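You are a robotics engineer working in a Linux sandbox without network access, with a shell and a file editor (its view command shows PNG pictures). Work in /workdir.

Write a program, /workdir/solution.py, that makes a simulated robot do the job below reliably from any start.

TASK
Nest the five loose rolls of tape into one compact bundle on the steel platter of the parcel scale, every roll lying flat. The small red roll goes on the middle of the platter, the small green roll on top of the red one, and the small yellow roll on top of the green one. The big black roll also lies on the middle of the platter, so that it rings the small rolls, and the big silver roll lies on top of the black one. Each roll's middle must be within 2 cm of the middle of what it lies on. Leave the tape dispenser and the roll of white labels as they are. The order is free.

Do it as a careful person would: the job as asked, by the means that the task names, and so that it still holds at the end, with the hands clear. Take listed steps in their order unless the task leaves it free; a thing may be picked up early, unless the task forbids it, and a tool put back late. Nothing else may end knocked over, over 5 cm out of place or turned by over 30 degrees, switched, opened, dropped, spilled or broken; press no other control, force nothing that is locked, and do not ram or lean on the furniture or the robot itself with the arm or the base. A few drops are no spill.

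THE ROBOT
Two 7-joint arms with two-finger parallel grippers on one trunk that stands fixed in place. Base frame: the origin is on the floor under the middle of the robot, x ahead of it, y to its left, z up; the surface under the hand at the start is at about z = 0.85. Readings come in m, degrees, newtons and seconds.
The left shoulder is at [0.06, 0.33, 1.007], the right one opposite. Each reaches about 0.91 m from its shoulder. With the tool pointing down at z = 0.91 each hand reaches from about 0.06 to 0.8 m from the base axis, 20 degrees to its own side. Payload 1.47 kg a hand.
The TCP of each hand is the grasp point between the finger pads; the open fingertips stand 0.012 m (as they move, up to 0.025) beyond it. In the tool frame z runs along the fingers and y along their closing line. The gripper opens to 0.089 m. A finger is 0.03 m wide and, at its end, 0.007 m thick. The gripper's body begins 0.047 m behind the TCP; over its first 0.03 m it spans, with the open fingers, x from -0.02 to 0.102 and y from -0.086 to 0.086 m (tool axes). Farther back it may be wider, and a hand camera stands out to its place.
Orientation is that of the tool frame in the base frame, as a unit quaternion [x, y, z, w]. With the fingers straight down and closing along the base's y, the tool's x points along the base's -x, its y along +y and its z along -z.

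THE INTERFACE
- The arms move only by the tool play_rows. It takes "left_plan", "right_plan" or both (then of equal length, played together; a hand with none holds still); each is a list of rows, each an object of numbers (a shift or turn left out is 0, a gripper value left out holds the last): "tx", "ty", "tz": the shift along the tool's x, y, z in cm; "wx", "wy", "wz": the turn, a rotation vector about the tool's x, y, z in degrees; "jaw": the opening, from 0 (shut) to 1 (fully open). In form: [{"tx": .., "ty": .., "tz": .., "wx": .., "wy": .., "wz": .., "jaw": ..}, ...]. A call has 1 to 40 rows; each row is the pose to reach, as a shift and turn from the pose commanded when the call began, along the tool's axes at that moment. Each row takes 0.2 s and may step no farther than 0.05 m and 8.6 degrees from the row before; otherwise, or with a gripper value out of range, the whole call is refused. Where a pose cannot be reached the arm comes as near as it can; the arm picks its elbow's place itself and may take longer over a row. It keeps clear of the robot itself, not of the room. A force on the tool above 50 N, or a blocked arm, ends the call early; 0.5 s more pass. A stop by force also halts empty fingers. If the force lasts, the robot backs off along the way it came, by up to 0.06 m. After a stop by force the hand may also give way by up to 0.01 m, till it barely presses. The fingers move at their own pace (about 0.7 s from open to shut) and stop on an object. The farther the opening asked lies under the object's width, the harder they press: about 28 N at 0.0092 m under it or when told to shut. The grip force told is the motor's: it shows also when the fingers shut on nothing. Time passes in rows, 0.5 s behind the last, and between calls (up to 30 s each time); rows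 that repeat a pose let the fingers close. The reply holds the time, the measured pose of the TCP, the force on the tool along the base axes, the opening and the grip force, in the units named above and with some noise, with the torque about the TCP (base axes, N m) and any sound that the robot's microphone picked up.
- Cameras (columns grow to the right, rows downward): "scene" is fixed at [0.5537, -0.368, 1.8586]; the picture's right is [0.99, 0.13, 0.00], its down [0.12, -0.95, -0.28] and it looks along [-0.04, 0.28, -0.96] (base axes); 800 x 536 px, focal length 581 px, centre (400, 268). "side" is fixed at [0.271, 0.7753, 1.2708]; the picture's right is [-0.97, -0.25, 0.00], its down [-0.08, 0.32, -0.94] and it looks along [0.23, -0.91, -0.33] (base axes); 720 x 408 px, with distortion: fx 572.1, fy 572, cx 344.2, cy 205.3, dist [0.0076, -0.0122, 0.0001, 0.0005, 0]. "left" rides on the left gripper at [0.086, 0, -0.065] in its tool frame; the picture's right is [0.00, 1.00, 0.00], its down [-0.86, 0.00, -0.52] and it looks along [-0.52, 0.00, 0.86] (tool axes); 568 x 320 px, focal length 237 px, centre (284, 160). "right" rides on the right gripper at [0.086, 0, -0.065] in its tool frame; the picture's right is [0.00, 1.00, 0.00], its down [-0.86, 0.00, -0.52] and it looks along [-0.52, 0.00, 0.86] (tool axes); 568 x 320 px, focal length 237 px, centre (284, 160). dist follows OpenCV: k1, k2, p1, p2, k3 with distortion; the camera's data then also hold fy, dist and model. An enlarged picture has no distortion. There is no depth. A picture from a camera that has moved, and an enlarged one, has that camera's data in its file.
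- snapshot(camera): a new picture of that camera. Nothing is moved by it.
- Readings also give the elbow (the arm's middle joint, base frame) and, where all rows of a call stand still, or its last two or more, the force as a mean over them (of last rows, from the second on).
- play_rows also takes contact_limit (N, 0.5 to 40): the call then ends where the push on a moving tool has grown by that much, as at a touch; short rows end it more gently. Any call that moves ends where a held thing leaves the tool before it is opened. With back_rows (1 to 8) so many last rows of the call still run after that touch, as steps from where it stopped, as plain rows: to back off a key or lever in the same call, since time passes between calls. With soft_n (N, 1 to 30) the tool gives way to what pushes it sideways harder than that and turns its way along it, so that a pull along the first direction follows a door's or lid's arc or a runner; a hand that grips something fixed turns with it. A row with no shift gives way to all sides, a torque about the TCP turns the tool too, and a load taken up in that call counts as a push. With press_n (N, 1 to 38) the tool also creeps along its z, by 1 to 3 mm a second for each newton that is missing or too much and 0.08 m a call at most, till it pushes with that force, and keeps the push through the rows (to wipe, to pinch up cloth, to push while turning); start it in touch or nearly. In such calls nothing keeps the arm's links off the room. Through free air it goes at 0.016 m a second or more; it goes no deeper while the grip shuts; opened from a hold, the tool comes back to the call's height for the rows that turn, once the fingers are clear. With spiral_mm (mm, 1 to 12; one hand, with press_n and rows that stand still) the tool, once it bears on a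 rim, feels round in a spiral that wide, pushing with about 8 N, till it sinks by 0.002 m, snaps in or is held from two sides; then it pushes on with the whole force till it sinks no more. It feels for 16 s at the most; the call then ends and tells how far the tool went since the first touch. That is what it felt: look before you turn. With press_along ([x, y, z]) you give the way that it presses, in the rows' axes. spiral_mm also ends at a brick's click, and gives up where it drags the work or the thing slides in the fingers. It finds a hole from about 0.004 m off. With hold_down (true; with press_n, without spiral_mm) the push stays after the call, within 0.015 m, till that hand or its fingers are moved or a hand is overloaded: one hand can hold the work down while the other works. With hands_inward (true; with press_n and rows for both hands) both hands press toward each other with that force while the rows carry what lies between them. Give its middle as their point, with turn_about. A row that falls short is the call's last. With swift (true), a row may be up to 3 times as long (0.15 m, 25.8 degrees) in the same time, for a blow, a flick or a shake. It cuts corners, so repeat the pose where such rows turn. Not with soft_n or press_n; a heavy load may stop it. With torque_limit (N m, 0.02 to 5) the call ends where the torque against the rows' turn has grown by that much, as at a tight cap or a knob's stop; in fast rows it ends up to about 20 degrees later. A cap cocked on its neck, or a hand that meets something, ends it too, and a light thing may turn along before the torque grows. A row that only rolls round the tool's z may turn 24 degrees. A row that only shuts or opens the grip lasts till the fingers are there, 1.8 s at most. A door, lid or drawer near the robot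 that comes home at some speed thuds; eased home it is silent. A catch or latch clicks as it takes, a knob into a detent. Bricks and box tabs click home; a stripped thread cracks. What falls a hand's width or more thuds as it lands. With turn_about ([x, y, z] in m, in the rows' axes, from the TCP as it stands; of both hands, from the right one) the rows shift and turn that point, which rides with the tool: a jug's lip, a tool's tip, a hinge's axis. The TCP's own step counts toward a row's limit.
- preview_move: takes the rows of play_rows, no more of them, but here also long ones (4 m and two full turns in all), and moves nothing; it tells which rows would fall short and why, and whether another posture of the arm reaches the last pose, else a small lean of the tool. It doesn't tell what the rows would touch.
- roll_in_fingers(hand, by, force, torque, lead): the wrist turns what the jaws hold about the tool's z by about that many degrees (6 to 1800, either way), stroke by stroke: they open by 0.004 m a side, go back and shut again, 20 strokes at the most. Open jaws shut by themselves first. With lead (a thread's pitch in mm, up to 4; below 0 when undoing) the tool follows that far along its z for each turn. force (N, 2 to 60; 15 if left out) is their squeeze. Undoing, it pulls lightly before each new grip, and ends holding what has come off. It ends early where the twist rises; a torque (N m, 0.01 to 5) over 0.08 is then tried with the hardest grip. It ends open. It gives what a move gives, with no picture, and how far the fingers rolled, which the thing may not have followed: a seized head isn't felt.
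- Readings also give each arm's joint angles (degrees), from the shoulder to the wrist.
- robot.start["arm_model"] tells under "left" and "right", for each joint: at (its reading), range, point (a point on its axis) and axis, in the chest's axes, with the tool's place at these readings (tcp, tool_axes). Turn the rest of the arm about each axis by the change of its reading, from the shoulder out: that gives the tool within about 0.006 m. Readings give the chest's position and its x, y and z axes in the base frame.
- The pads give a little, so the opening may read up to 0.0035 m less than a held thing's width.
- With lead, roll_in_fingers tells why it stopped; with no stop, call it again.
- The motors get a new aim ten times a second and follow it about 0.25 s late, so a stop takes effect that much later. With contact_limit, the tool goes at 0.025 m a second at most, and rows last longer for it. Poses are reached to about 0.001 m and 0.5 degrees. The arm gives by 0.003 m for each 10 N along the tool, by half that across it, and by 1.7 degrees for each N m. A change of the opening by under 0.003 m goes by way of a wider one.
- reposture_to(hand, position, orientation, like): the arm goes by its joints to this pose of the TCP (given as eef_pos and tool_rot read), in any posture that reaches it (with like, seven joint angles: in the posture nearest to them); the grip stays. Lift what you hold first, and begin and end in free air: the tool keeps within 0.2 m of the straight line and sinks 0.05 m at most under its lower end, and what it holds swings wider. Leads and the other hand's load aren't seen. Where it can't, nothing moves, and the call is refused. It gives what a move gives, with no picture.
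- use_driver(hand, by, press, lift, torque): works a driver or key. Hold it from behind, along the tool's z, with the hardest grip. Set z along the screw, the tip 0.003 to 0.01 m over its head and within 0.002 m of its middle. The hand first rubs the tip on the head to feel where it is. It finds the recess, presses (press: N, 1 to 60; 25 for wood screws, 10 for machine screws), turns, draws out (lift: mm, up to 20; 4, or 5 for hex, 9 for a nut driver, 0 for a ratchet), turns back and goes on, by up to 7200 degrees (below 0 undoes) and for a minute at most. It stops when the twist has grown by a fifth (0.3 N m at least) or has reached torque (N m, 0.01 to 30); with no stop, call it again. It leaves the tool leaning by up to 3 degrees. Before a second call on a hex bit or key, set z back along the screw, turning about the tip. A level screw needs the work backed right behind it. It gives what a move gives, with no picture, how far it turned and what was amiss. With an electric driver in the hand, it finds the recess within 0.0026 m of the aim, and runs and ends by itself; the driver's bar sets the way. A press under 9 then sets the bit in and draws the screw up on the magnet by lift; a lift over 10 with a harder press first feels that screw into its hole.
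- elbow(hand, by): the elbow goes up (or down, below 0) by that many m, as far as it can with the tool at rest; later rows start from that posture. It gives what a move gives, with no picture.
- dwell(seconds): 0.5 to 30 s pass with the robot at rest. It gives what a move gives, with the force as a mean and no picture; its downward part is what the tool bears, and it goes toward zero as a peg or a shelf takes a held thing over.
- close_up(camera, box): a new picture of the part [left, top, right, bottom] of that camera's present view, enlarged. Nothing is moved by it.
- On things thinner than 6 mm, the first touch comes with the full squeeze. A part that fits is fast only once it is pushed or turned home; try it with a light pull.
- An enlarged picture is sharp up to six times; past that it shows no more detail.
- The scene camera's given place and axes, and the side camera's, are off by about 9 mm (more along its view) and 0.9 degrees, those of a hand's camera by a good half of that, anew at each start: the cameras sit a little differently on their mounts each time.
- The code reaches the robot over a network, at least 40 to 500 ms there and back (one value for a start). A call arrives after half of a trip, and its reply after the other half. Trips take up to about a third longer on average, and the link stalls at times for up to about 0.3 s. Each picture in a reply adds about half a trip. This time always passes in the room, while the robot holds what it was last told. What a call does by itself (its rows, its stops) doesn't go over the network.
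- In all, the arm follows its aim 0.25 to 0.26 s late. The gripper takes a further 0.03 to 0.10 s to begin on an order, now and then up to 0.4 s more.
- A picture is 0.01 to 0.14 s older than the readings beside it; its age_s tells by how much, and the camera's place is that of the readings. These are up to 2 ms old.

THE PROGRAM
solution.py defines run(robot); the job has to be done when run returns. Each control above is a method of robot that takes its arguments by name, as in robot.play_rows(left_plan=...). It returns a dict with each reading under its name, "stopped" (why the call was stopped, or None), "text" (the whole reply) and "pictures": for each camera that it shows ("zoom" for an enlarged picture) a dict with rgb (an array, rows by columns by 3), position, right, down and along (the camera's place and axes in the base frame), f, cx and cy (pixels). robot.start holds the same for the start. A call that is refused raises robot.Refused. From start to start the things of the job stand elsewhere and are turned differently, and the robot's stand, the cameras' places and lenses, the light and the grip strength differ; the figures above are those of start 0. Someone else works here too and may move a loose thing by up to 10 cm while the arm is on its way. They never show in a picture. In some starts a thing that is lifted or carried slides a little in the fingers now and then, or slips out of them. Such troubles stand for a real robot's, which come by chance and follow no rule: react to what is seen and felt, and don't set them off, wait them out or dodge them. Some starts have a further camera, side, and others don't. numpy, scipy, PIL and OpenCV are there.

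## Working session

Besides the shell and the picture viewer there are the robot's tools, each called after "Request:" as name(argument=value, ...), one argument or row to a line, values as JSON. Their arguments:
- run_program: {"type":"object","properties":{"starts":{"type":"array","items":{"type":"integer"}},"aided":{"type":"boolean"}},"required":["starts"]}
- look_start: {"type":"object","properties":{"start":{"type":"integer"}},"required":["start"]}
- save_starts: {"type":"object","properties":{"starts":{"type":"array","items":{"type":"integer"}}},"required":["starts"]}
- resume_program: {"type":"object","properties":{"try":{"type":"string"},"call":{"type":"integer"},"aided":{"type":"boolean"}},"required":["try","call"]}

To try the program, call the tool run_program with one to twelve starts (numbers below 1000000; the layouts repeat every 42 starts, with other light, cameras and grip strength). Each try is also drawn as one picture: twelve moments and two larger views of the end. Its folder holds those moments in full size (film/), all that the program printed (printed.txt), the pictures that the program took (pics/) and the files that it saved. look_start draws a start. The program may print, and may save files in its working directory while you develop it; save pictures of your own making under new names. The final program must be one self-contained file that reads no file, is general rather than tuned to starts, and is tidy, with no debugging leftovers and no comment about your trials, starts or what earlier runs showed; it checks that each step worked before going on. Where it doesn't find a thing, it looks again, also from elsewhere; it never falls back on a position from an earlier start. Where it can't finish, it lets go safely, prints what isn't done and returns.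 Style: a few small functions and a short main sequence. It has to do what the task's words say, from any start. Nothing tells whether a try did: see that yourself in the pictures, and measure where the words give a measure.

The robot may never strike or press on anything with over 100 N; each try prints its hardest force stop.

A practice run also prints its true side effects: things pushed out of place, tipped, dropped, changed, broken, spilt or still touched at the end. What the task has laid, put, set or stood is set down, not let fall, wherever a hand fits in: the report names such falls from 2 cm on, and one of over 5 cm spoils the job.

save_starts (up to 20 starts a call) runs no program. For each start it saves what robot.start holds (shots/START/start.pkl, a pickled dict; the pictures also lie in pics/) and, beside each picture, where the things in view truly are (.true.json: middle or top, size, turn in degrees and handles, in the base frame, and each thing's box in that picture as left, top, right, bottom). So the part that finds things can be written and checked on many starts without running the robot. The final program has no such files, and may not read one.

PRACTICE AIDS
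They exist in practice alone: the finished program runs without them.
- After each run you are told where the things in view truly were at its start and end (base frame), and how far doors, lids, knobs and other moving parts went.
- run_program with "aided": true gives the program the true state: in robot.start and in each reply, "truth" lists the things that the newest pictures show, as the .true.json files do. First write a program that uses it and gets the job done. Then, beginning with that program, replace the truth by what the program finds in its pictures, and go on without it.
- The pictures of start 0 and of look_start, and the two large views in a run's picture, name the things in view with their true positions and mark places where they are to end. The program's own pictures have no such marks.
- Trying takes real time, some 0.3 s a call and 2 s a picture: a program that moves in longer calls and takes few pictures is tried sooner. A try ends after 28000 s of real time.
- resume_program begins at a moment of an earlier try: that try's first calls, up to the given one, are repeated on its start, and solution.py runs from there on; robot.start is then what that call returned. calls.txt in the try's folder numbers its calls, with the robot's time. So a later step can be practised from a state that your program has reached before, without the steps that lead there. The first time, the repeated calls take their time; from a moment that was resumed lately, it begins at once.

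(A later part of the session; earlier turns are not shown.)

```bash
cd /workdir; ls; ls dev runs; wc -l dev/*.py; cat dev/p1_vision.py
```

```text
dev
pics
runs
shots
solution.py
start0
tbl.py
dev:
base.py
col.py
col2.py
e1.py
e2.py
e3.py
grid.py
mont.py
named.pkl
ov.py
p1_vision.py
p2_motion.py
p3_job.py
sol.py
t_cal.py
t_dim.py
t_hand.py
t_prof.py
t_scene.py

runs:
002_start0
003_start0
004_start0
    53 dev/base.py
    20 dev/col.py
    43 dev/col2.py
    29 dev/e1.py
    65 dev/e2.py
    26 dev/e3.py
    18 dev/grid.py
    14 dev/mont.py
    21 dev/ov.py
   258 dev/p1_vision.py
   256 dev/p2_motion.py
   381 dev/p3_job.py
   895 dev/sol.py
    23 dev/t_cal.py
    36 dev/t_dim.py
    27 dev/t_hand.py
    14 dev/t_prof.py
    16 dev/t_scene.py
  2195 total
"""Nests five rolls of tape on the platter of the parcel scale.

The order is red, green, black, yellow, silver: the black roll is pinched by the top of its
wall and lowered while the stack is still lower than it, and the yellow roll, which stands
out of the black one, can then be set down by its top. So no roll has to be let fall.
"""
from collections import namedtuple

import cv2
import numpy as np
from scipy import ndimage
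from scipy.optimize import least_squares
from scipy.spatial import cKDTree
from scipy.spatial.transform import Rotation

UP = np.array([0.0, 0.0, 1.0])
BENCH_Z = 0.85
PLATTER_Z = BENCH_Z + 0.058
PLATTER_HALF = 0.148

# Radii of the tape, of the cardboard core and of the hole, and the height of a roll.
Size = namedtuple("Size", "radius core hole height")
SMALL = Size(0.031, 0.0204, 0.0172, 0.019)
BIG = Size(0.0575, 0.0408, 0.0378, 0.048)

# low, high: bounds of the colour as log(R/G), log(B/G), log(G), with the bench's colour as zero.
# contrast: mix of R, G and B in which the tape is brighter than cardboard.
# seat: how high over the platter the roll's underside ends. depth: how deep the fingers take it.
Kind = namedtuple("Kind", "size low high contrast seat depth")
ROLLS = {
    "red": Kind(SMALL, (0.28, -0.35, -3), (3, 0.7, 0.3), (1, -1, 0), 0.0, 0.014),
    "green": Kind(SMALL, (-3, -1.5, -2), (-0.23, 0.1, 0.3), (-1, 1, 0), 0.019, 0.014),
    "black": Kind(BIG, (-0.22, 0.08, -1.75), (0.04, 0.5, -0.55), (-0.3, -0.3, 0), 0.0, 0.0085),
    "yellow": Kind(SMALL, (-0.2, -3, -0.7), (0.22, -0.3, 0.6), (0, 1, -1), 0.038, 0.0075),
    "silver": Kind(BIG, (-0.22, 0.1, -0.55), (0.02, 0.4, 0.5), (-1, 0, 1), 0.048, 0.022),
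}
ORDER = list(ROLLS)

# A roll by the middle of its upper face and the direction of its axis.
Roll = namedtuple("Roll", "name top axis")


class Trouble(Exception):
    """A step did not go as planned."""


# ---------------------------------------------------------------- geometry

def unit(vectors):
    return vectors / np.linalg.norm(vectors, axis=-1, keepdims=True)


def swing(start, end):
    """The shortest turn that takes one direction into another."""
    return Rotation.from_quat([*np.cross(start, end), 1 + np.dot(start, end)])


def about_z(degrees):
    return Rotation.from_euler("z", degrees, degrees=True)


def tilt_of(axis):
    return np.degrees(np.arccos(np.clip(axis[2], -1, 1)))


def apart(a, b):
    """The level distance between two points."""
    return np.hypot(a[0] - b[0], a[1] - b[1])


def circle(count):
    angles = np.arange(count) * 2 * np.pi / count
    return np.stack([np.cos(angles), np.sin(angles), 0 * angles], -1)


def square(count):
    """Points on the left, near and right side of a square of half-width 1, and their outward normals."""
    normals = np.repeat(circle(4)[1:], count, axis=0)
    return normals + np.cross(UP, normals) * np.tile(np.linspace(-0.92, 0.92, count), 3)[:, None], normals


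def grid(*axes):
    return np.stack(np.meshgrid(*axes, indexing="ij"), -1).reshape(-1, len(axes))


def around(point, reach, step):
    return point + grid(*[np.arange(-(r // s), r // s + 1) * s for r, s in zip(reach, step)])


# ---------------------------------------------------------------- seeing

class View:
    """A picture with its camera's place. Colours count relative to that of the wooden bench."""

    def __init__(self, picture, bench=None, mount=np.zeros(6)):
        self.picture = picture
        self.correct(mount)
        rgb = cv2.GaussianBlur(picture["rgb"].astype(np.float32), (0, 0), 0.6) + 4
        self.bench = self.bench_colour(rgb) if bench is None else bench
        self.rgb = rgb / self.bench
        red, green, blue = np.log(self.rgb).transpose(2, 0, 1)
        self.colour = np.stack([red - green, blue - green, green], -1)
        self.greyness = blue - red

    def bench_colour(self, rgb):
        points = grid(np.arange(0.4, 0.95, 0.01), np.arange(-0.55, 0.65, 0.01), [BENCH_Z])
        red, green, blue = samples = np.array([self.read(rgb[..., k], points) for k in range(3)])
        wood = (red > 1.12 * blue) & (green > 70)
        return np.median(samples[:, wood], axis=1) if wood.sum() > 50 else np.array([204.0, 184.0, 146.0])

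    def correct(self, mount):
        """Allows for the camera's shift and turn on its mount."""
        axes = np.array([self.picture[key] for key in ("right", "down", "along")])
        self.position = self.picture["position"] + mount[:3] @ axes
        self.axes = Rotation.from_rotvec(mount[3:]).as_matrix() @ axes

    def project(self, points):
        local = (points - self.position) @ self.axes.T
        middle = np.array([self.picture["cx"], self.picture["cy"]]) - 0.5
        return middle + self.picture["f"] * local[..., :2] / np.maximum(local[..., 2:], 0.01)

    def read(self, image, points):
        """The image's values at these points in space; zero outside of the picture."""
        column, row = np.moveaxis(np.rint(self.project(points)).astype(int), -1, 0)
        height, width = image.shape
        return image[row % height, column % width] * ((row >= 0) & (row < height) & (column >= 0) & (column < width))

    def share(self, mask, places, offsets):
        """For each place, the share of the offsets from it that fall into the mask."""
        return np.mean([self.read(mask, places + offset) for offset in offsets], axis=0)

    def mask(self, low, high):
        return ((self.colour > low) & (self.colour < high)).all(-1)

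    def wood(self):
        return self.mask((-0.07, -0.2, -0.7), (0.1, 0.1, 0.5))

    def edges(self, image, points, normals, axis, reach):
        """Finds where the image falls most steeply along each normal, within reach of its point.

        Returns a function that tells by how many pixels moved points miss the edges found."""
        start = self.project(points)
        along = unit(self.project(points + 1e-4 * np.cross(axis, normals)) - start)
        across = along[:, ::-1] * [1, -1]
        span = ((self.project(points + reach * normals) - start) * across).sum(-1)
        across = across * np.sign(span)[:, None]
        span = np.clip(abs(span), 2, 80)[:, None]
        steps = np.arange(-span.max(), span.max(), 0.25)
        pixels = start[:, None] + np.array([[steps - 0.7], [steps + 0.7]])[..., None] * across[:, None]
        behind, ahead = ndimage.map_coordinates(image, [pixels[..., 1], pixels[..., 0]], order=1, cval=np.nan)
        fall = np.nan_to_num(behind - ahead) * (abs(steps) < span)
        peak, strength = steps[fall.argmax(1)][:, None], fall.max(1, keepdims=True)
        weights = np.maximum(fall - 0.6 * strength, 1e-9) * (abs(steps - peak) < 2)
        found = start + across * (weights @ steps / weights.sum(1))[:, None]
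        clear = ((abs(peak) < span - 0.3) & (strength > max(0.015, 0.3 * np.percentile(strength, 75))))[:, 0]
        return lambda moved: ((self.project(moved) - found) * across).sum(-1)[clear]


def solve(misses, start, spreads):
    """The robust least-squares fit of some values, each held loosely at its start."""
    def residuals(steps):
        return np.concatenate([misses(start + steps * spreads), 0.3 * steps])
    return start + spreads * least_squares(residuals, 0 * start, loss="soft_l1", f_scale=0.3).x


def spot_roll(view, name, tops, axis):
    """Of the given places, the one that looks most like this roll's face, and how much so (up to 1)."""
    size, tape = ROLLS[name].size, view.mask(ROLLS[name].low, ROLLS[name].high)
    rays, width = swing(UP, axis).apply(circle(20)), size.radius - size.core
    tops = tops[view.share(tape, tops, (size.core + 0.5 * width) * rays[::4]) > 0.3]
    tops = tops[view.share(tape, tops, size.hole * rays[::4]) < 0.7]
    if not len(tops):
        return None, 0
    weights = {size.core + 0.25 * width: 0.5, size.core + 0.75 * width: 0.5,
               size.hole + 0.001: -0.35, 0.7 * size.hole: -0.35, size.radius + 0.35 * width: -0.4}
    scores = sum(weight * view.share(tape, tops, radius * rays) for radius, weight in weights.items())
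    return Roll(name, tops[scores.argmax()], axis), scores.max()


def fit_roll(view, roll):
    """Fits the three circles of a roll's face to the picture. Returns the roll and the share of them seen."""
    kind = ROLLS[roll.name]
    tape = view.rgb @ np.array(kind.contrast, np.float32)
    circles = ((tape, kind.size.radius, 1), (tape, kind.size.core, -1), (view.rgb[..., 1], kind.size.hole, -1))
    base = swing(UP, roll.axis)

    def frame(values):
        turn = base * Rotation.from_rotvec([*values[3:], 0])
        return values[:3], turn.apply(circle(72)), turn.apply(UP)

    def misses(values):
        top, rays, _ = frame(values)
        return np.concatenate([miss(top + radius * rays) for miss, (_, radius, _) in zip(found, circles)])

    values = np.array([*roll.top, 0, 0])
    for reach in (0.005, 0.0035, 0.002, 0.0015):
        top, rays, axis = frame(values)
        found = [view.edges(image, top + radius * rays, side * rays, axis, reach) for image, radius, side in circles]
        values = solve(misses, values, np.array([0.01, 0.01, 0.01, 0.05, 0.05]))
    top, _, axis = frame(values)
    return Roll(roll.name, top, axis), (abs(misses(values)) < 0.7).sum() / (3 * 72)


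def find_roll(view, name, tops, axes=(UP,)):
    """The roll, if the picture shows it near one of the given places and lying one of the given ways."""
    guesses = sorted((spot_roll(view, name, tops, axis) for axis in axes), key=lambda guess: -guess[1])
    fits = [fit_roll(view, roll) for roll, score in guesses[:5] if score > 0.3]
    roll, seen = max(fits, key=lambda fit: fit[1], default=(None, 0))
    return roll if seen > 0.42 else None


def find_any_way(view, name, tops):
    """The roll, lying flat or else leaning or standing."""
    leaning = [about_z(turn).apply([np.sin(tilt), 0, np.cos(tilt)])
               for tilt in np.radians([22, 45, 68, 90]) for turn in range(0, 360, 30)]
    facing = [axis for axis in leaning if axis @ unit(view.position - tops.mean(0)) > 0.25]
    return find_roll(view, name, tops) or find_roll(view, name, tops, facing)


def at_height(view, roll, z):
    """The roll moved along the line of sight until its face is at this height."""
    ray = roll.top - view.position
    return roll._replace(top=view.position + ray * (z - view.position[2]) / ray[2])


def platter_points(place, points):
    return about_z(np.degrees(place[2])).apply(points) + [place[0], place[1], PLATTER_Z]


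def spot_platter(view, middles):
    """The place (x, y, turn) that looks most like a grey square amid wood, and how much so (up to 1)."""
    sides, _ = square(5)
    wood, grey = view.wood(), view.greyness > 0.16
    middles = middles[view.share(grey, middles, 0.1 * circle(6)) > 0.5]
    best = (None, 0)
    for turn in (-16, -8, 0, 8, 16) if len(middles) else ():
        scores = sum(view.share(mask, middles, about_z(turn).apply(sides) * (PLATTER_HALF + out)) / 4
                     for mask, out in ((grey, -0.06), (grey, -0.008), (wood, 0.012), (wood, 0.035)))
        if scores.max() > best[1]:
            best = (np.array([*middles[scores.argmax(), :2], np.radians(turn)]), scores.max())
    return best


def fit_platter(views, place):
    """Fits the platter's place and the camera's error on its mount to pictures taken from several sides."""
    sides, normals = square(40)

    def misses(values):
        for view in views:
            view.correct(values[3:])
        return np.concatenate([miss(platter_points(values, PLATTER_HALF * sides)) for miss in found])

    values = np.array([*place, *np.zeros(6)])
    for reach in (0.05, 0.02, 0.008, 0.003, 0.002):
        points, outward = platter_points(values, PLATTER_HALF * sides), about_z(np.degrees(values[2])).apply(normals)
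        found = [view.edges(view.greyness, points, outward, UP, reach) for view in views]
        values = solve(misses, values, np.array([0.03, 0.03, 0.1, 0.004, 0.004, 0.008, 0.007, 0.007, 0.007]))
    return values[:3], values[3:], (abs(misses(values)) < 0.7).sum() / (len(sides) * len(views))
```

```bash
cd /workdir; cat dev/p2_motion.py
```

```text
# ---------------------------------------------------------------- the hands

FULL_OPENING = 0.089
FINGER_WIDTH = 0.03
ARM_LENGTHS = (0.298, 0.351)
FINGERS_DOWN = Rotation.from_euler("x", 180, degrees=True)

# A pose of the tool. The rotation may be a stack of rotations, with as many positions.
Pose = namedtuple("Pose", "position rotation")


def tool(yaw, lean=0.0):
    """Fingers down and the camera toward yaw, then the fingertips swung toward yaw by lean."""
    return about_z(yaw) * Rotation.from_euler("y", -lean, degrees=True) * FINGERS_DOWN


def fingertip(opening):
    """How far the fingertips, which move on an arc, stand beyond the TCP."""
    return np.sqrt(0.055 ** 2 - (opening / 2 - 0.009) ** 2) - 0.03


def coordinates(pose):
    """A pose as position, lean and yaw. Straight lines in these keep the last joint off its stop."""
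    lean = swing(-UP, pose.rotation.apply(UP))
    x_axis = (lean.inv() * pose.rotation).apply([1, 0, 0])
    return np.array([*pose.position, *lean.as_rotvec()[:2], np.arctan2(x_axis[1], x_axis[0])])


def path(poses, step=0.04):
    """The poses, a row apart, on the way from the first of the given poses through the others."""
    knots = np.array([coordinates(pose) for pose in poses])
    legs = np.diff(knots, axis=0)
    lengths = np.maximum(np.linalg.norm(legs[:, :3], axis=1) / step, np.linalg.norm(legs[:, 3:], axis=1) / 0.13)
    marks = np.concatenate([[0], np.cumsum(np.ceil(lengths + 1e-6))])
    rows = np.array([np.interp(np.arange(1, marks[-1] + 1), marks, column) for column in knots.T]).T
    return Pose(rows[:, :3], Rotation.from_rotvec(rows[:, 3:] * [1, 1, 0]) * about_z(np.degrees(rows[:, 5])) * FINGERS_DOWN)


def shifted(pose, shift):
    return Pose(pose.position + shift, pose.rotation)


def gripper_balls(opening):
    """Balls (x, y, z, radius) in the tool frame that fill the gripper and its camera."""
    half, tip = opening / 2, fingertip(opening)
    finger = [(x, half + 0.0035, tip - 0.004, 0.004) for x in (-0.011, 0, 0.011)]
    finger += [(x, half + 0.0065, tip - back, 0.007) for x in (-0.008, 0.008) for back in (0.019, 0.035)]
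    finger += [(0, half + 0.015, tip - 0.052, 0.014), (0, half + 0.032, tip - 0.07, 0.014)]
    body = [(0, 0.03, -0.062, 0.023), (0, 0.018, -0.1, 0.035)]
    middle = [(0, 0, -0.062, 0.023), (0, 0, -0.15, 0.045), (0, 0, -0.2, 0.045), (0, 0, -0.25, 0.045),
              (-0.042, 0, -0.098, 0.023), (0.055, 0, -0.108, 0.01), (0.09, 0, -0.083, 0.022)]
    side = np.array(finger + body)
    return np.vstack([side, side * [1, -1, 1, 1], middle])


class Hand:
    """One arm with its gripper and camera."""

    def __init__(self, robot, side):
        self.robot, self.side = robot, side
        self.sign = 1 if side == "left" else -1
        self.shoulder = np.array([0.06, 0.33 * self.sign, 1.007])
        self.rest = Pose(np.array([0.24, 0.5 * self.sign, 1.1]), tool(0))
        self.bench = View(robot.start["pictures"][side]).bench
        self.mount = np.zeros(6)
        self.held = None
        self.note(robot.start)

    def note(self, reply):
        self.pose = Pose(np.array(reply[self.side + "_eef_pos"]), Rotation.from_quat(reply[self.side + "_tool_rot"]))
        self.opening = reply[self.side + "_width"]
        return reply

    def play(self, rows, **options):
        """Plays rows and tells whether they were stopped."""
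        stopped = self.note(self.robot.play_rows(**{self.side + "_plan": rows}, **options))["stopped"]
        if self.held and (self.opening < 0.012 or (stopped and self.lost_grip())):
            name, self.held = self.held.name, None
            raise Trouble(f"the {name} roll left the fingers")
        return bool(stopped)

    def lost_grip(self):
        self.note(self.robot.dwell(seconds=0.5))
        return self.opening < 0.012

    def follow(self, route, opening=None, **options):
        """Moves along a path and tells whether it was stopped on the way."""
        for first in range(0, len(route.position), 20):
            back = self.pose.rotation.inv()
            shifts = back.apply(route.position[first:first + 20] - self.pose.position) * 100
            turns = (back * route.rotation[first:first + 20]).as_rotvec(degrees=True)
            rows = [dict(zip(("tx", "ty", "tz", "wx", "wy", "wz"), map(float, row))) for row in np.hstack([shifts, turns])]
            if opening is not None:
                rows[0]["jaw"] = opening / FULL_OPENING
            if self.play(rows, **options):
                return True
        return False

    def move(self, *poses, opening=None):
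        """Moves through free air."""
        if self.follow(path([self.pose, *poses]), opening):
            raise Trouble(f"the {self.side} hand was stopped on its way")
        if np.linalg.norm(self.pose.position - poses[-1].position) > 0.015:
            raise Trouble(f"the {self.side} hand fell short")

    def feel(self, pose, force=4.0):
        """Moves slowly and tells whether something was touched."""
        return self.follow(path([self.pose, pose]), contact_limit=force)

    def grip(self, opening):
        self.play([{"jaw": opening / FULL_OPENING}])

    def unwind(self):
        """Goes to the rest pose with the elbow up and the wrist in the middle of its range."""
        self.note(self.robot.reposture_to(hand=self.side, position=self.rest.position.tolist(),
                                          orientation=self.rest.rotation.as_quat().tolist(), like=[0, 0, 0, 90, 0, 90, 0]))

    def look(self):
        return View(self.robot.snapshot(camera=self.side)["pictures"][self.side], self.bench, self.mount)

    def in_tool(self, roll):
        back = self.pose.rotation.inv()
        return Roll(roll.name, back.apply(roll.top - self.pose.position), back.apply(roll.axis))

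    def carried(self):
        """The held roll in the base frame."""
        turn = self.pose.rotation
        return Roll(self.held.name, self.pose.position + turn.apply(self.held.top), turn.apply(self.held.axis))

    def wrists(self, poses):
        """For a stack of poses: where the wrist joint is, and whether the arm gets there with some travel to spare."""
        axes = poses.rotation.as_matrix()
        along = axes[:, :, 2]
        last = poses.position - 0.247 * along - self.shoulder
        outward = unit(last - along * (last * along).sum(1, keepdims=True))
        wrists = last - 0.076 * outward
        twist = np.degrees(np.arccos(np.clip((outward * axes[:, :, 0]).sum(1), -1, 1)))
        spare = sum(ARM_LENGTHS) - np.linalg.norm(wrists, axis=1)
        return wrists + self.shoulder, np.where((twist < np.where(along[:, 2] < -0.96, 125, 50)) & (spare < 0.47), spare, -1)

    def balls(self, poses, opening):
        """For a stack of poses: middles and radii of balls that fill the gripper, the forearm and the held roll."""
        local = gripper_balls(opening)
        if self.held:
            size = ROLLS[self.held.name].size
            rim = swing(-UP, self.held.axis).apply(circle(12) * size.radius + UP * size.height) + self.held.top
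            local = np.vstack([local, np.c_[rim, np.zeros(12)]])
        middles = poses.position[:, None] + np.einsum("nij,kj->nki", poses.rotation.as_matrix(), local[:, :3])
        wrists, _ = self.wrists(poses)
        span = np.linalg.norm(wrists - self.shoulder, axis=1, keepdims=True)
        inward = (self.shoulder - wrists) / span
        upper, fore = ARM_LENGTHS
        cosine = np.minimum((fore ** 2 + span ** 2 - upper ** 2) / (2 * fore * span), 1)
        to_elbow = cosine * inward + np.sqrt(1 - cosine ** 2) * unit(UP - inward * inward[:, 2:])
        forearm = wrists[:, None] + to_elbow[:, None] * np.array([0, 0.08, 0.16])[:, None]
        return np.hstack([middles, forearm]), np.concatenate([local[:, 3], [0.06] * 3])


# ---------------------------------------------------------------- the workplace

# The scale and the shelf over it as boxes (lower and upper corner), from the middle of the platter.
FIXTURES = np.array([
    [(-0.156, -0.156, -0.1), (0.165, 0.156, -0.018)],
    [(-0.15, -0.15, -0.1), (0.15, 0.15, 0.0)],
    [(-0.016, -0.178, -0.1), (0.016, 0.178, -0.046)],
    [(0.148, -0.118, -0.1), (0.23, 0.118, 0.22)],
    [(0.2, -2.0, 0.48), (0.8, 2.0, 0.6)],
])
CLUTTER_Z = BENCH_Z + 0.075


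def outside(excess):
    """The signed distance from a solid, given by how much a point exceeds each of its bounds."""
    return np.linalg.norm(np.maximum(excess, 0), axis=-1) + np.minimum(excess.max(-1), 0)


def gap_to_roll(points, roll):
    size = ROLLS[roll.name].size
    offsets = points - (roll.top - roll.axis * size.height / 2)
    height = offsets @ roll.axis
    radius = np.linalg.norm(offsets - height[..., None] * roll.axis, axis=-1)
    wall = abs(radius - (size.radius + size.hole) / 2) - (size.radius - size.hole) / 2
    return outside(np.stack([wall, abs(height) - size.height / 2], -1))


class Cell:
    """What is known of the workplace."""

    def __init__(self, robot):
        self.robot = robot
        self.left, self.right = self.hands = Hand(robot, "left"), Hand(robot, "right")
        self.platter = None
        self.scene_shift = np.zeros(3)
        self.rolls = {}
        self.placed = []
        self.clutter = cKDTree([[9.0, 9.0]])
        self.bare = np.zeros((0, 4))

    @property
    def middle(self):
        return platter_points(self.platter, np.zeros(3))

    def on_platter(self, points):
        return about_z(-np.degrees(self.platter[2])).apply((points - self.middle).reshape(-1, 3)).reshape(points.shape)

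    def gaps(self, points, but=None):
        """How far points are from the scale, the shelf and the rolls."""
        local = self.on_platter(points)
        gaps = [outside(np.maximum(low - local, local - high)) for low, high in FIXTURES]
        return np.min(gaps + [gap_to_roll(points, roll) for roll in self.rolls.values() if roll.name != but], axis=0)

    def clutter_gaps(self, points):
        return outside(np.stack([self.clutter.query(points[..., :2])[0] - 0.007, points[..., 2] - CLUTTER_Z], -1))

    def room(self, hand, poses, opening, but=None):
        """For a stack of poses: the narrowest gap to anything known, and a cost that grows with all nearness."""
        middles, radii = hand.balls(poses, opening)
        gaps = self.gaps(middles, but) - radii
        nearness = np.maximum(0.03 - np.minimum(gaps, self.clutter_gaps(middles) - radii), 0) / 0.03
        return np.minimum(gaps, middles[..., 2] - radii - BENCH_Z).min(1), (nearness ** 3).sum(1)

    def cheapest(self, hand, poses, opening, but=None, spare=0.006, extra=0.0):
        """The cost and the index of the best of a stack of poses; the cost is infinite if none will do."""
        gap, cost = self.room(hand, poses, opening, but)
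        reach = hand.wrists(poses)[1]
        cost = cost + extra + 0.15 * (hand.pose.rotation.inv() * poses.rotation).magnitude() + 100 * np.maximum(0.025 - reach, 0)
        cost[(gap < -0.003) | (reach < spare)] = np.inf
        return cost.min(), cost.argmin()

    def travel(self, hand, goal, opening=None):
        """Takes a hand to a pose by the lowest way that is clear."""
        start, best = hand.pose, (-np.inf, None)
        for pull, rise in grid([0, 0.1, 0.2], [0, 0.03, 0.06, 0.1]):
            level = min(start.position[2], goal.position[2]) + rise
            first, last = (shifted(pose, UP * max(level - pose.position[2], 0)) for pose in (start, goal))
            pulled = [shifted(pose, [-pull, 0, 0]) if pose.position[0] > 0.5 else pose for pose in (first, last)]
            way = [first, *pulled, last, goal]
            way = [pose for pose, before in zip(way[:-1], [start, *way])
                   if min(np.linalg.norm(pose.position - other.position) for other in (before, goal)) > 0.002] + [goal]
            middles, radii = hand.balls(path([start, *way], 0.015), max(hand.opening, opening or 0))
            gaps = (np.minimum(self.gaps(middles), self.clutter_gaps(middles)) - radii).min(1)
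            margin = gaps.min() - min(0.018, gaps[0], gaps[-1])
            best = max(best, (margin, way), key=lambda option: option[0])
            if margin > -0.002:
                break
        hand.move(*best[1], opening=opening)

    def park(self, hand):
        if np.linalg.norm(hand.pose.position - hand.rest.position) > 0.03:
            self.travel(hand, hand.rest)

    def take_over(self, hand):
        """Gets the other hand out of this one's way."""
        self.park(self.left if hand is self.right else self.right)
```

```bash
cd /workdir; cat dev/p3_job.py
```

```text
# ---------------------------------------------------------------- finding things

def fixed_view(cell, camera):
    picture = cell.robot.snapshot(camera=camera)["pictures"][camera]
    return View(dict(picture, position=picture["position"] + (cell.scene_shift if camera == "scene" else 0)))


def wide_views(cell):
    """Yields views of the bench: the scene camera's first, then others from elsewhere."""
    yield fixed_view(cell, "scene")
    if "side" in cell.robot.start["pictures"]:
        yield fixed_view(cell, "side")
    for hand in (cell.right, cell.left):
        for x, y, lean in ((0.42, 0.3, 20), (0.45, 0.1, 45), (0.45, 0.45, 45)):
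            hand.move(Pose(np.array([x, y * hand.sign, 1.17]), tool(0, lean)))
            yield hand.look()
        hand.move(hand.rest)


def measure_platter(cell):
    """Finds the platter, then measures it, and with it the right camera's mount, from three sides."""
    middles = grid(np.arange(0.3, 0.95, 0.01), np.arange(-0.6, 0.6, 0.01), [PLATTER_Z])
    for view in wide_views(cell):
        rough, score = spot_platter(view, middles)
        if score < 0.65:
            continue
        cell.platter, views = rough, []
        cell.take_over(cell.right)
        for x, y, yaw in ((-0.03, -0.04, -70), (-0.06, 0.0, 0), (-0.03, 0.04, 70)):
            cell.right.move(Pose(cell.middle + [x, y, 0.21], tool(yaw)))
            views.append(cell.right.look())
        place, mount, seen = fit_platter(views, rough)
        if seen > 0.3 and np.linalg.norm(mount[:3]) < 0.025:
            cell.platter, cell.right.mount = place, mount
            return view, np.array([*(place - rough)[:2], 0])
        cell.park(cell.right)
    raise Trouble("the platter was not found")


def spot_from_afar(cell, view, name):
    height = ROLLS[name].size.height
    roll = find_roll(view, name, grid(np.arange(0.15, 1.12, 0.005), np.arange(-0.65, 0.8, 0.005), [BENCH_Z + height]))
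    if roll:
        raised = at_height(view, roll, PLATTER_Z + height)
        over_platter = abs(cell.on_platter(raised.top)).max() < PLATTER_HALF
        return (raised if over_platter else at_height(view, roll, BENCH_Z + height))._replace(axis=UP)


def map_bench(cell, view):
    """Notes where other things stand on the bench, and how much bare wood lies around each point of it."""
    step = 0.01
    xs, ys = np.arange(0.1, 1.2, step), np.arange(-0.7, 0.95, step)
    points = grid(xs, ys, [BENCH_Z]).reshape(len(xs), len(ys), 3)
    wood = ndimage.binary_opening(view.read(view.wood(), points), iterations=2)
    labels, _ = ndimage.label(wood)
    outline = cv2.convexHull(np.argwhere(labels == np.bincount(labels[wood], minlength=1).argmax())[:, ::-1].astype(np.int32))
    bench = cv2.fillConvexPoly(np.zeros(wood.shape, np.uint8), outline, 1) > 0
    rays = (view.position - points) / (view.position[2] - BENCH_Z)
    known = np.min([cell.gaps(points + rays * z) for z in (0.01, 0.03, 0.05, 0.12, 0.2, 0.27)], axis=0) < 0.018
    clutter = ndimage.binary_opening(bench & ~wood & ~known, np.ones((3, 3)))
    cell.clutter = cKDTree(np.vstack([points[clutter][:, :2], [[9.0, 9.0]]]))
    cell.bare = np.c_[points.reshape(-1, 3), ndimage.distance_transform_edt(bench & ~clutter).ravel() * step]


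def survey(cell, views):
    """Finds the loose rolls roughly, going through the views until the next one to be placed is among them."""
    loose = [name for name in ORDER if name not in cell.placed]
    for view in views:
        for name in loose:
            roll = None if name in cell.rolls else spot_from_afar(cell, view, name)
            if roll:
                cell.rolls[name] = roll
        if all(name in cell.rolls for name in loose[:1]):
            return
    raise Trouble(f"the {loose[0]} roll was not found")


def seat_of(name):
    return PLATTER_Z + ROLLS[name].seat


def spot_close(view, name, near, reach):
    """The roll as a hand's camera shows it, within reach (x, y, z) of where it is expected."""
    roll = find_roll(view, name, around(near.top, reach, (0.004, 0.004, 0.012)), [near.axis])
    if roll and tilt_of(roll.axis) < 4:
        for level in (BENCH_Z, PLATTER_Z, seat_of(name)):
            if abs(roll.top[2] - level - ROLLS[name].size.height) < (0.014 if level == BENCH_Z else 0.006):
                return at_height(view, roll, level + ROLLS[name].size.height)._replace(axis=UP)
    return roll


def see_held(hand, view):
    """Measures how the roll sits in the fingers now."""
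    expected = hand.carried()
    tops = around(expected.top, (0.018, 0.018, 0.018), (0.003, 0.003, 0.006))
    roll = find_roll(view, expected.name, tops, [expected.axis]) or find_any_way(view, expected.name, tops)
    if not roll:
        raise Trouble(f"the {expected.name} roll is not seen in the fingers")
    hand.held = hand.in_tool(roll)


def in_place(cell, roll):
    """Whether a roll lies flat at its own height of the bundle and near enough to its middle."""
    return (roll is not None and tilt_of(roll.axis) < 4 and apart(roll.top, cell.middle) < 0.016
            and abs(roll.top[2] - ROLLS[roll.name].size.height - seat_of(roll.name)) < 0.006)


# ---------------------------------------------------------------- handling a roll

def opening_for(name):
    return 0.084 if ROLLS[name].size is SMALL else 0.05


def grasps(roll, depth, leans):
    """Poses that take a small roll across its middle or a big one by its wall, and how far each leans."""
    size, poses = ROLLS[roll.name].size, []
    for axis, top in ((roll.axis, roll.top), (-roll.axis, roll.top - roll.axis * size.height))[:1 + (roll.axis[2] < 0.3)]:
        for lean, yaw, side in grid(leans, range(-180, 180, 10), [0] if size is SMALL else [-1, 1]):
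            behind, ahead = depth * np.tan(np.radians(lean)), FINGER_WIDTH * np.cos(np.radians(lean))
            inner = np.sqrt(max(size.hole ** 2 - ((behind + ahead) / 2) ** 2, 0))
            corner = about_z(yaw).apply([(behind - ahead) / 2, side * (size.radius + inner) / 2, -depth])
            width = 2 * size.radius if size is SMALL else size.radius - inner
            position = corner + tool(yaw, lean).apply([FINGER_WIDTH / 2, 0, -fingertip(width)])
            poses.append((top + swing(UP, axis).apply(position), swing(UP, axis) * tool(yaw, lean), lean))
    positions, rotations, leaning = zip(*poses)
    return Pose(np.array(positions), Rotation.concatenate(rotations)), np.array(leaning)


def plan_grasp(cell, name, final, hands):
    """The best hand and pose to take a roll, or None. The final grasp is the right hand's, and upright."""
    roll, kind = cell.rolls[name], ROLLS[name]
    if final and (cell.right not in hands or tilt_of(roll.axis) > 8):
        return None
    nested = apart(roll.top, cell.middle) < 0.02
    depth = kind.depth if final or nested else 0.014 if kind.size is SMALL else 0.02
    poses, leans = grasps(roll, depth, [0] if final else [0, 20, 30, 40, 50, 57])
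    options = [(*cell.cheapest(hand, poses, opening_for(name), name, 0.02 if final else 0.003, leans / 30), hand)
               for hand in ([cell.right] if final else hands)]
    cost, index, hand = min(options, key=lambda option: option[0])
    return (hand, Pose(poses.position[index], poses.rotation[index])) if cost < np.inf else None


def approach(cell, name, final):
    """Brings a hand close over the roll, looking on the way. Returns the hand and its grasp, or None if the roll has moved."""
    hands = cell.hands
    for height, limit in ((0.12, 0.03), (0.055, 0.008)):
        plan = plan_grasp(cell, name, final, hands)
        if not plan:
            return None
        hand, grasp = plan
        hands, expected = [hand], cell.rolls[name]
        cell.take_over(hand)
        cell.travel(hand, shifted(grasp, height * UP), opening_for(name))
        view = hand.look()
        roll = (spot_close(view, name, expected, (0.04, 0.04, 0.013))
                or spot_close(view, name, expected, (0.14, 0.14, 0.065))
                or find_any_way(view, name, around(expected.top + 0.02 * UP, (0.1, 0.1, 0.04), (0.005, 0.005, 0.015))))
        if not roll:
            raise Trouble(f"the {name} roll is not where it was")
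        cell.rolls[name] = roll
        if np.linalg.norm(roll.top - expected.top) > limit or roll.axis @ expected.axis < 0.98:
            return None
    return hand, shifted(grasp, roll.top - expected.top)


def pick_up(cell, hand, name, grasp):
    roll, size = cell.rolls[name], ROLLS[name].size
    if hand.feel(shifted(grasp, 0.005 * roll.axis), 6) or hand.feel(grasp, 6):
        raise Trouble(f"the fingers met something at the {name} roll")
    hand.grip(0.0)
    low, high = (0.056, 0.066) if size is SMALL else (0.016, 0.034)
    if not low < hand.opening < high:
        hand.grip(opening_for(name))
        raise Trouble(f"the fingers did not close on the {name} roll")
    hand.held = hand.in_tool(cell.rolls.pop(name))
    tallest = max([CLUTTER_Z] + [other.top[2] for other in cell.rolls.values() if apart(other.top, roll.top) < 0.13])
    hand.move(shifted(hand.pose, UP * max(tallest + 0.015 - (roll.top[2] - size.height), 0.02)))


def holding_poses(hand, spot, turns):
    """Poses in which the held roll lies level with its underside on the spot, turned by so many degrees."""
    roll = hand.carried()
    rotations = about_z(np.asarray(turns, float)) * swing(roll.axis, UP) * hand.pose.rotation
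    return Pose(spot + UP * ROLLS[roll.name].size.height - rotations.apply(hand.held.top), rotations)


def plan_holding(cell, hand, spot):
    """The best pose to set the held roll on the spot, or None."""
    poses = holding_poses(hand, spot, range(-180, 180, 10))
    cost, index = cell.cheapest(hand, poses, hand.opening + 0.015, spare=0.012)
    return Pose(poses.position[index], poses.rotation[index]) if cost < np.inf else None


def lower(hand, spot, rim):
    """Lowers the held roll from over the rim onto the spot, keeping it on the line. Tells whether it is seated."""
    hand.move(holding_poses(hand, np.array([*spot[:2], rim + 0.012]), 0))
    see_held(hand, hand.look())
    levels = [rim + 0.005, *np.arange(rim - 0.008, spot[2] + 0.004, -0.014), spot[2] - 0.012]
    for level in levels:
        if hand.feel(holding_poses(hand, np.array([*spot[:2], level]), 0)):
            break
    roll = hand.carried()
    return roll.top[2] - ROLLS[roll.name].size.height < spot[2] + (0.004 if rim > spot[2] else 0.012)


def let_go(cell, hand):
    """Opens the fingers, rises, and returns a view of what was set down."""
    roll, hand.held = hand.carried(), None
    cell.rolls[roll.name] = roll
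    hand.grip(hand.opening + 0.014)
    hand.move(shifted(hand.pose, 0.085 * UP))
    view = hand.look()
    seen = spot_close(view, roll.name, roll, (0.03, 0.03, 0.013))
    if not seen:
        raise Trouble(f"the {roll.name} roll is not where it was set down")
    cell.rolls[roll.name] = seen
    return view


def free_spots(cell, hand):
    """Yields places on the bench, the nearest first, where the right hand can take the held roll upright."""
    roll = hand.carried()
    radius = ROLLS[roll.name].size.radius
    for margin in (0.05, 0.03, 0.015):
        spots = cell.bare[cell.bare[:, 3] > radius + margin, :3]
        spots = spots[np.linalg.norm((spots - cell.right.shoulder)[:, :2], axis=1) < 0.67 + 0.05 - margin]
        spots = spots[cell.gaps(spots + 0.01 * UP) > radius + margin]
        yield from spots[np.argsort(np.linalg.norm(spots - roll.top, axis=1))][:400:8]


def set_aside(cell, hand):
    """Sets the held roll down on a free part of the bench."""
    for spot in free_spots(cell, hand):
        pose = plan_holding(cell, hand, spot)
        if pose:
            cell.travel(hand, shifted(pose, UP * (CLUTTER_Z + 0.015 - BENCH_Z)))
            see_held(hand, hand.look())
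            if not lower(hand, spot, BENCH_Z):
                raise Trouble(f"something is under the {hand.held.name} roll")
            return let_go(cell, hand)
    raise Trouble(f"there is no free place for the {hand.held.name} roll")


def aim_of(cell, hand):
    """Looks past the held roll at the roll placed last. Returns the spot for the held one and the rim it has to pass."""
    name = hand.held.name
    last = cell.rolls[cell.placed[-1]] if cell.placed else None
    rim = last.top[2] if last else PLATTER_Z
    spot = np.array([*(last.top if last else cell.middle)[:2], seat_of(name)])
    pose = plan_holding(cell, hand, spot)
    if not pose:
        raise Trouble(f"the {name} roll cannot be brought to the bundle")
    aside = [-0.04, 0, 0] if ROLLS[name].size is SMALL else [-0.02, 0.1 * np.sign(hand.held.top[1]), 0]
    cell.travel(hand, shifted(pose, pose.rotation.apply(aside) * [1, 1, 0] + UP * (rim - spot[2] + 0.03)))
    view = hand.look()
    see_held(hand, view)
    if last:
        seen = find_roll(view, last.name, around(last.top, (0.02, 0.02, 0), (0.004, 0.004, 1)))
        if not in_place(cell, seen):
            raise Trouble(f"the {last.name} roll is no longer in place")
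        spot[:2] = seen.top[:2]
    return spot, rim


def add_to_bundle(cell, hand):
    """Sets the held roll in its place and checks it there."""
    name = hand.held.name
    for _ in range(3):
        spot, rim = aim_of(cell, hand)
        hand.move(holding_poses(hand, np.array([*spot[:2], rim + 0.025]), 0))
        if lower(hand, spot, rim):
            let_go(cell, hand)
            roll = cell.rolls[name]
            if in_place(cell, roll) and apart(roll.top, spot) < (0.0035 if name == "green" else 0.009):
                cell.placed.append(name)
            return
        hand.move(holding_poses(hand, np.array([*spot[:2], rim + 0.03]), 0))
    raise Trouble(f"the {name} roll does not go down")


# ---------------------------------------------------------------- the job

def in_the_way(cell, name):
    """The highest loose roll that lies on the named one or where the bundle is to be."""
    wanted = cell.rolls[name]
    others = [roll for roll in cell.rolls.values() if roll.name != name and roll.name not in cell.placed]
    blocking = [roll for roll in others
                if apart(roll.top, cell.middle) < ROLLS[roll.name].size.radius + BIG.radius + 0.02
                or (apart(roll.top, wanted.top) < ROLLS[roll.name].size.radius + ROLLS[name].size.radius - 0.005
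                    and roll.top[2] > wanted.top[2])]
    return max(blocking, key=lambda roll: roll.top[2]).name if blocking else None


def advance(cell):
    """Does one thing toward the next roll's place: puts it there, brings it within reach or clears its way."""
    wanted = ORDER[len(cell.placed)]
    if wanted not in cell.rolls:
        return take_stock(cell)
    name = in_the_way(cell, wanted) or wanted
    final = name == wanted and plan_grasp(cell, name, True, cell.hands) is not None
    if not final and not plan_grasp(cell, name, False, cell.hands):
        raise Trouble(f"no hand can take the {name} roll")
    plan = approach(cell, name, final)
    if plan:
        hand, grasp = plan
        pick_up(cell, hand, name, grasp)
        (add_to_bundle if final else set_aside)(cell, hand)


def put_down_here(cell, hand):
    """Lowers whatever the hand holds until it rests, and lets go of it."""
    hand.feel(shifted(hand.pose, UP * (BENCH_Z + 0.02 - hand.pose.position[2])))
    hand.held = None
    hand.grip(min(hand.opening + 0.014, FULL_OPENING))


def withdraw(cell):
    """Leaves both hands empty and at rest."""
    for hand in cell.hands:
        for release in (set_aside, put_down_here):
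            try:
                if hand.held:
                    release(cell, hand)
            except Trouble as trouble:
                print(trouble)
        if hand.pose.position[2] < 1.04:
            hand.move(shifted(hand.pose, UP * (1.05 - hand.pose.position[2])))
        cell.park(hand)


def take_stock(cell):
    """Finds out anew what lies on the platter and where the loose rolls are."""
    withdraw(cell)
    scene = fixed_view(cell, "scene")
    cell.travel(cell.right, Pose(cell.middle + [0, 0, 0.2], tool(-30, 10)), FULL_OPENING)
    view = cell.right.look()
    tops = around(cell.middle + 0.055 * UP, (0.15, 0.15, 0.05), (0.005, 0.005, 0.016))
    seen = {name: find_any_way(view, name, tops) for name in ORDER}
    while cell.placed and not in_place(cell, seen[cell.placed[-1]]):
        covered = any(roll and name not in cell.placed and apart(roll.top, cell.middle) < 0.07 for name, roll in seen.items())
        if covered and not seen[cell.placed[-1]]:
            break
        cell.placed.pop()
    cell.rolls = {name: cell.rolls[name] for name in cell.placed} | {name: roll for name, roll in seen.items() if roll}
    try:
        survey(cell, [scene])
    except Trouble:
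        cell.park(cell.right)
        survey(cell, wide_views(cell))


def prepare(cell):
    for hand in cell.hands:
        hand.unwind()
    view, cell.scene_shift = measure_platter(cell)
    view.position = view.position + cell.scene_shift
    for name in ORDER:
        roll = spot_from_afar(cell, view, name)
        if roll:
            cell.rolls[name] = roll
    map_bench(cell, view)


def run(robot):
    cell = Cell(robot)
    prepare(cell)
    step, troubles = advance, 0
    for _ in range(40):
        if len(cell.placed) == len(ORDER) or troubles > 8:
            break
        try:
            step(cell)
            step = advance
        except (Trouble, robot.Refused) as trouble:
            print(trouble)
            step, troubles = take_stock, troubles + 1
    withdraw(cell)
    missing = [name for name in ORDER if name not in cell.placed]
    print("Not in place: " + ", ".join(missing) if missing else "All five rolls are nested.")
```

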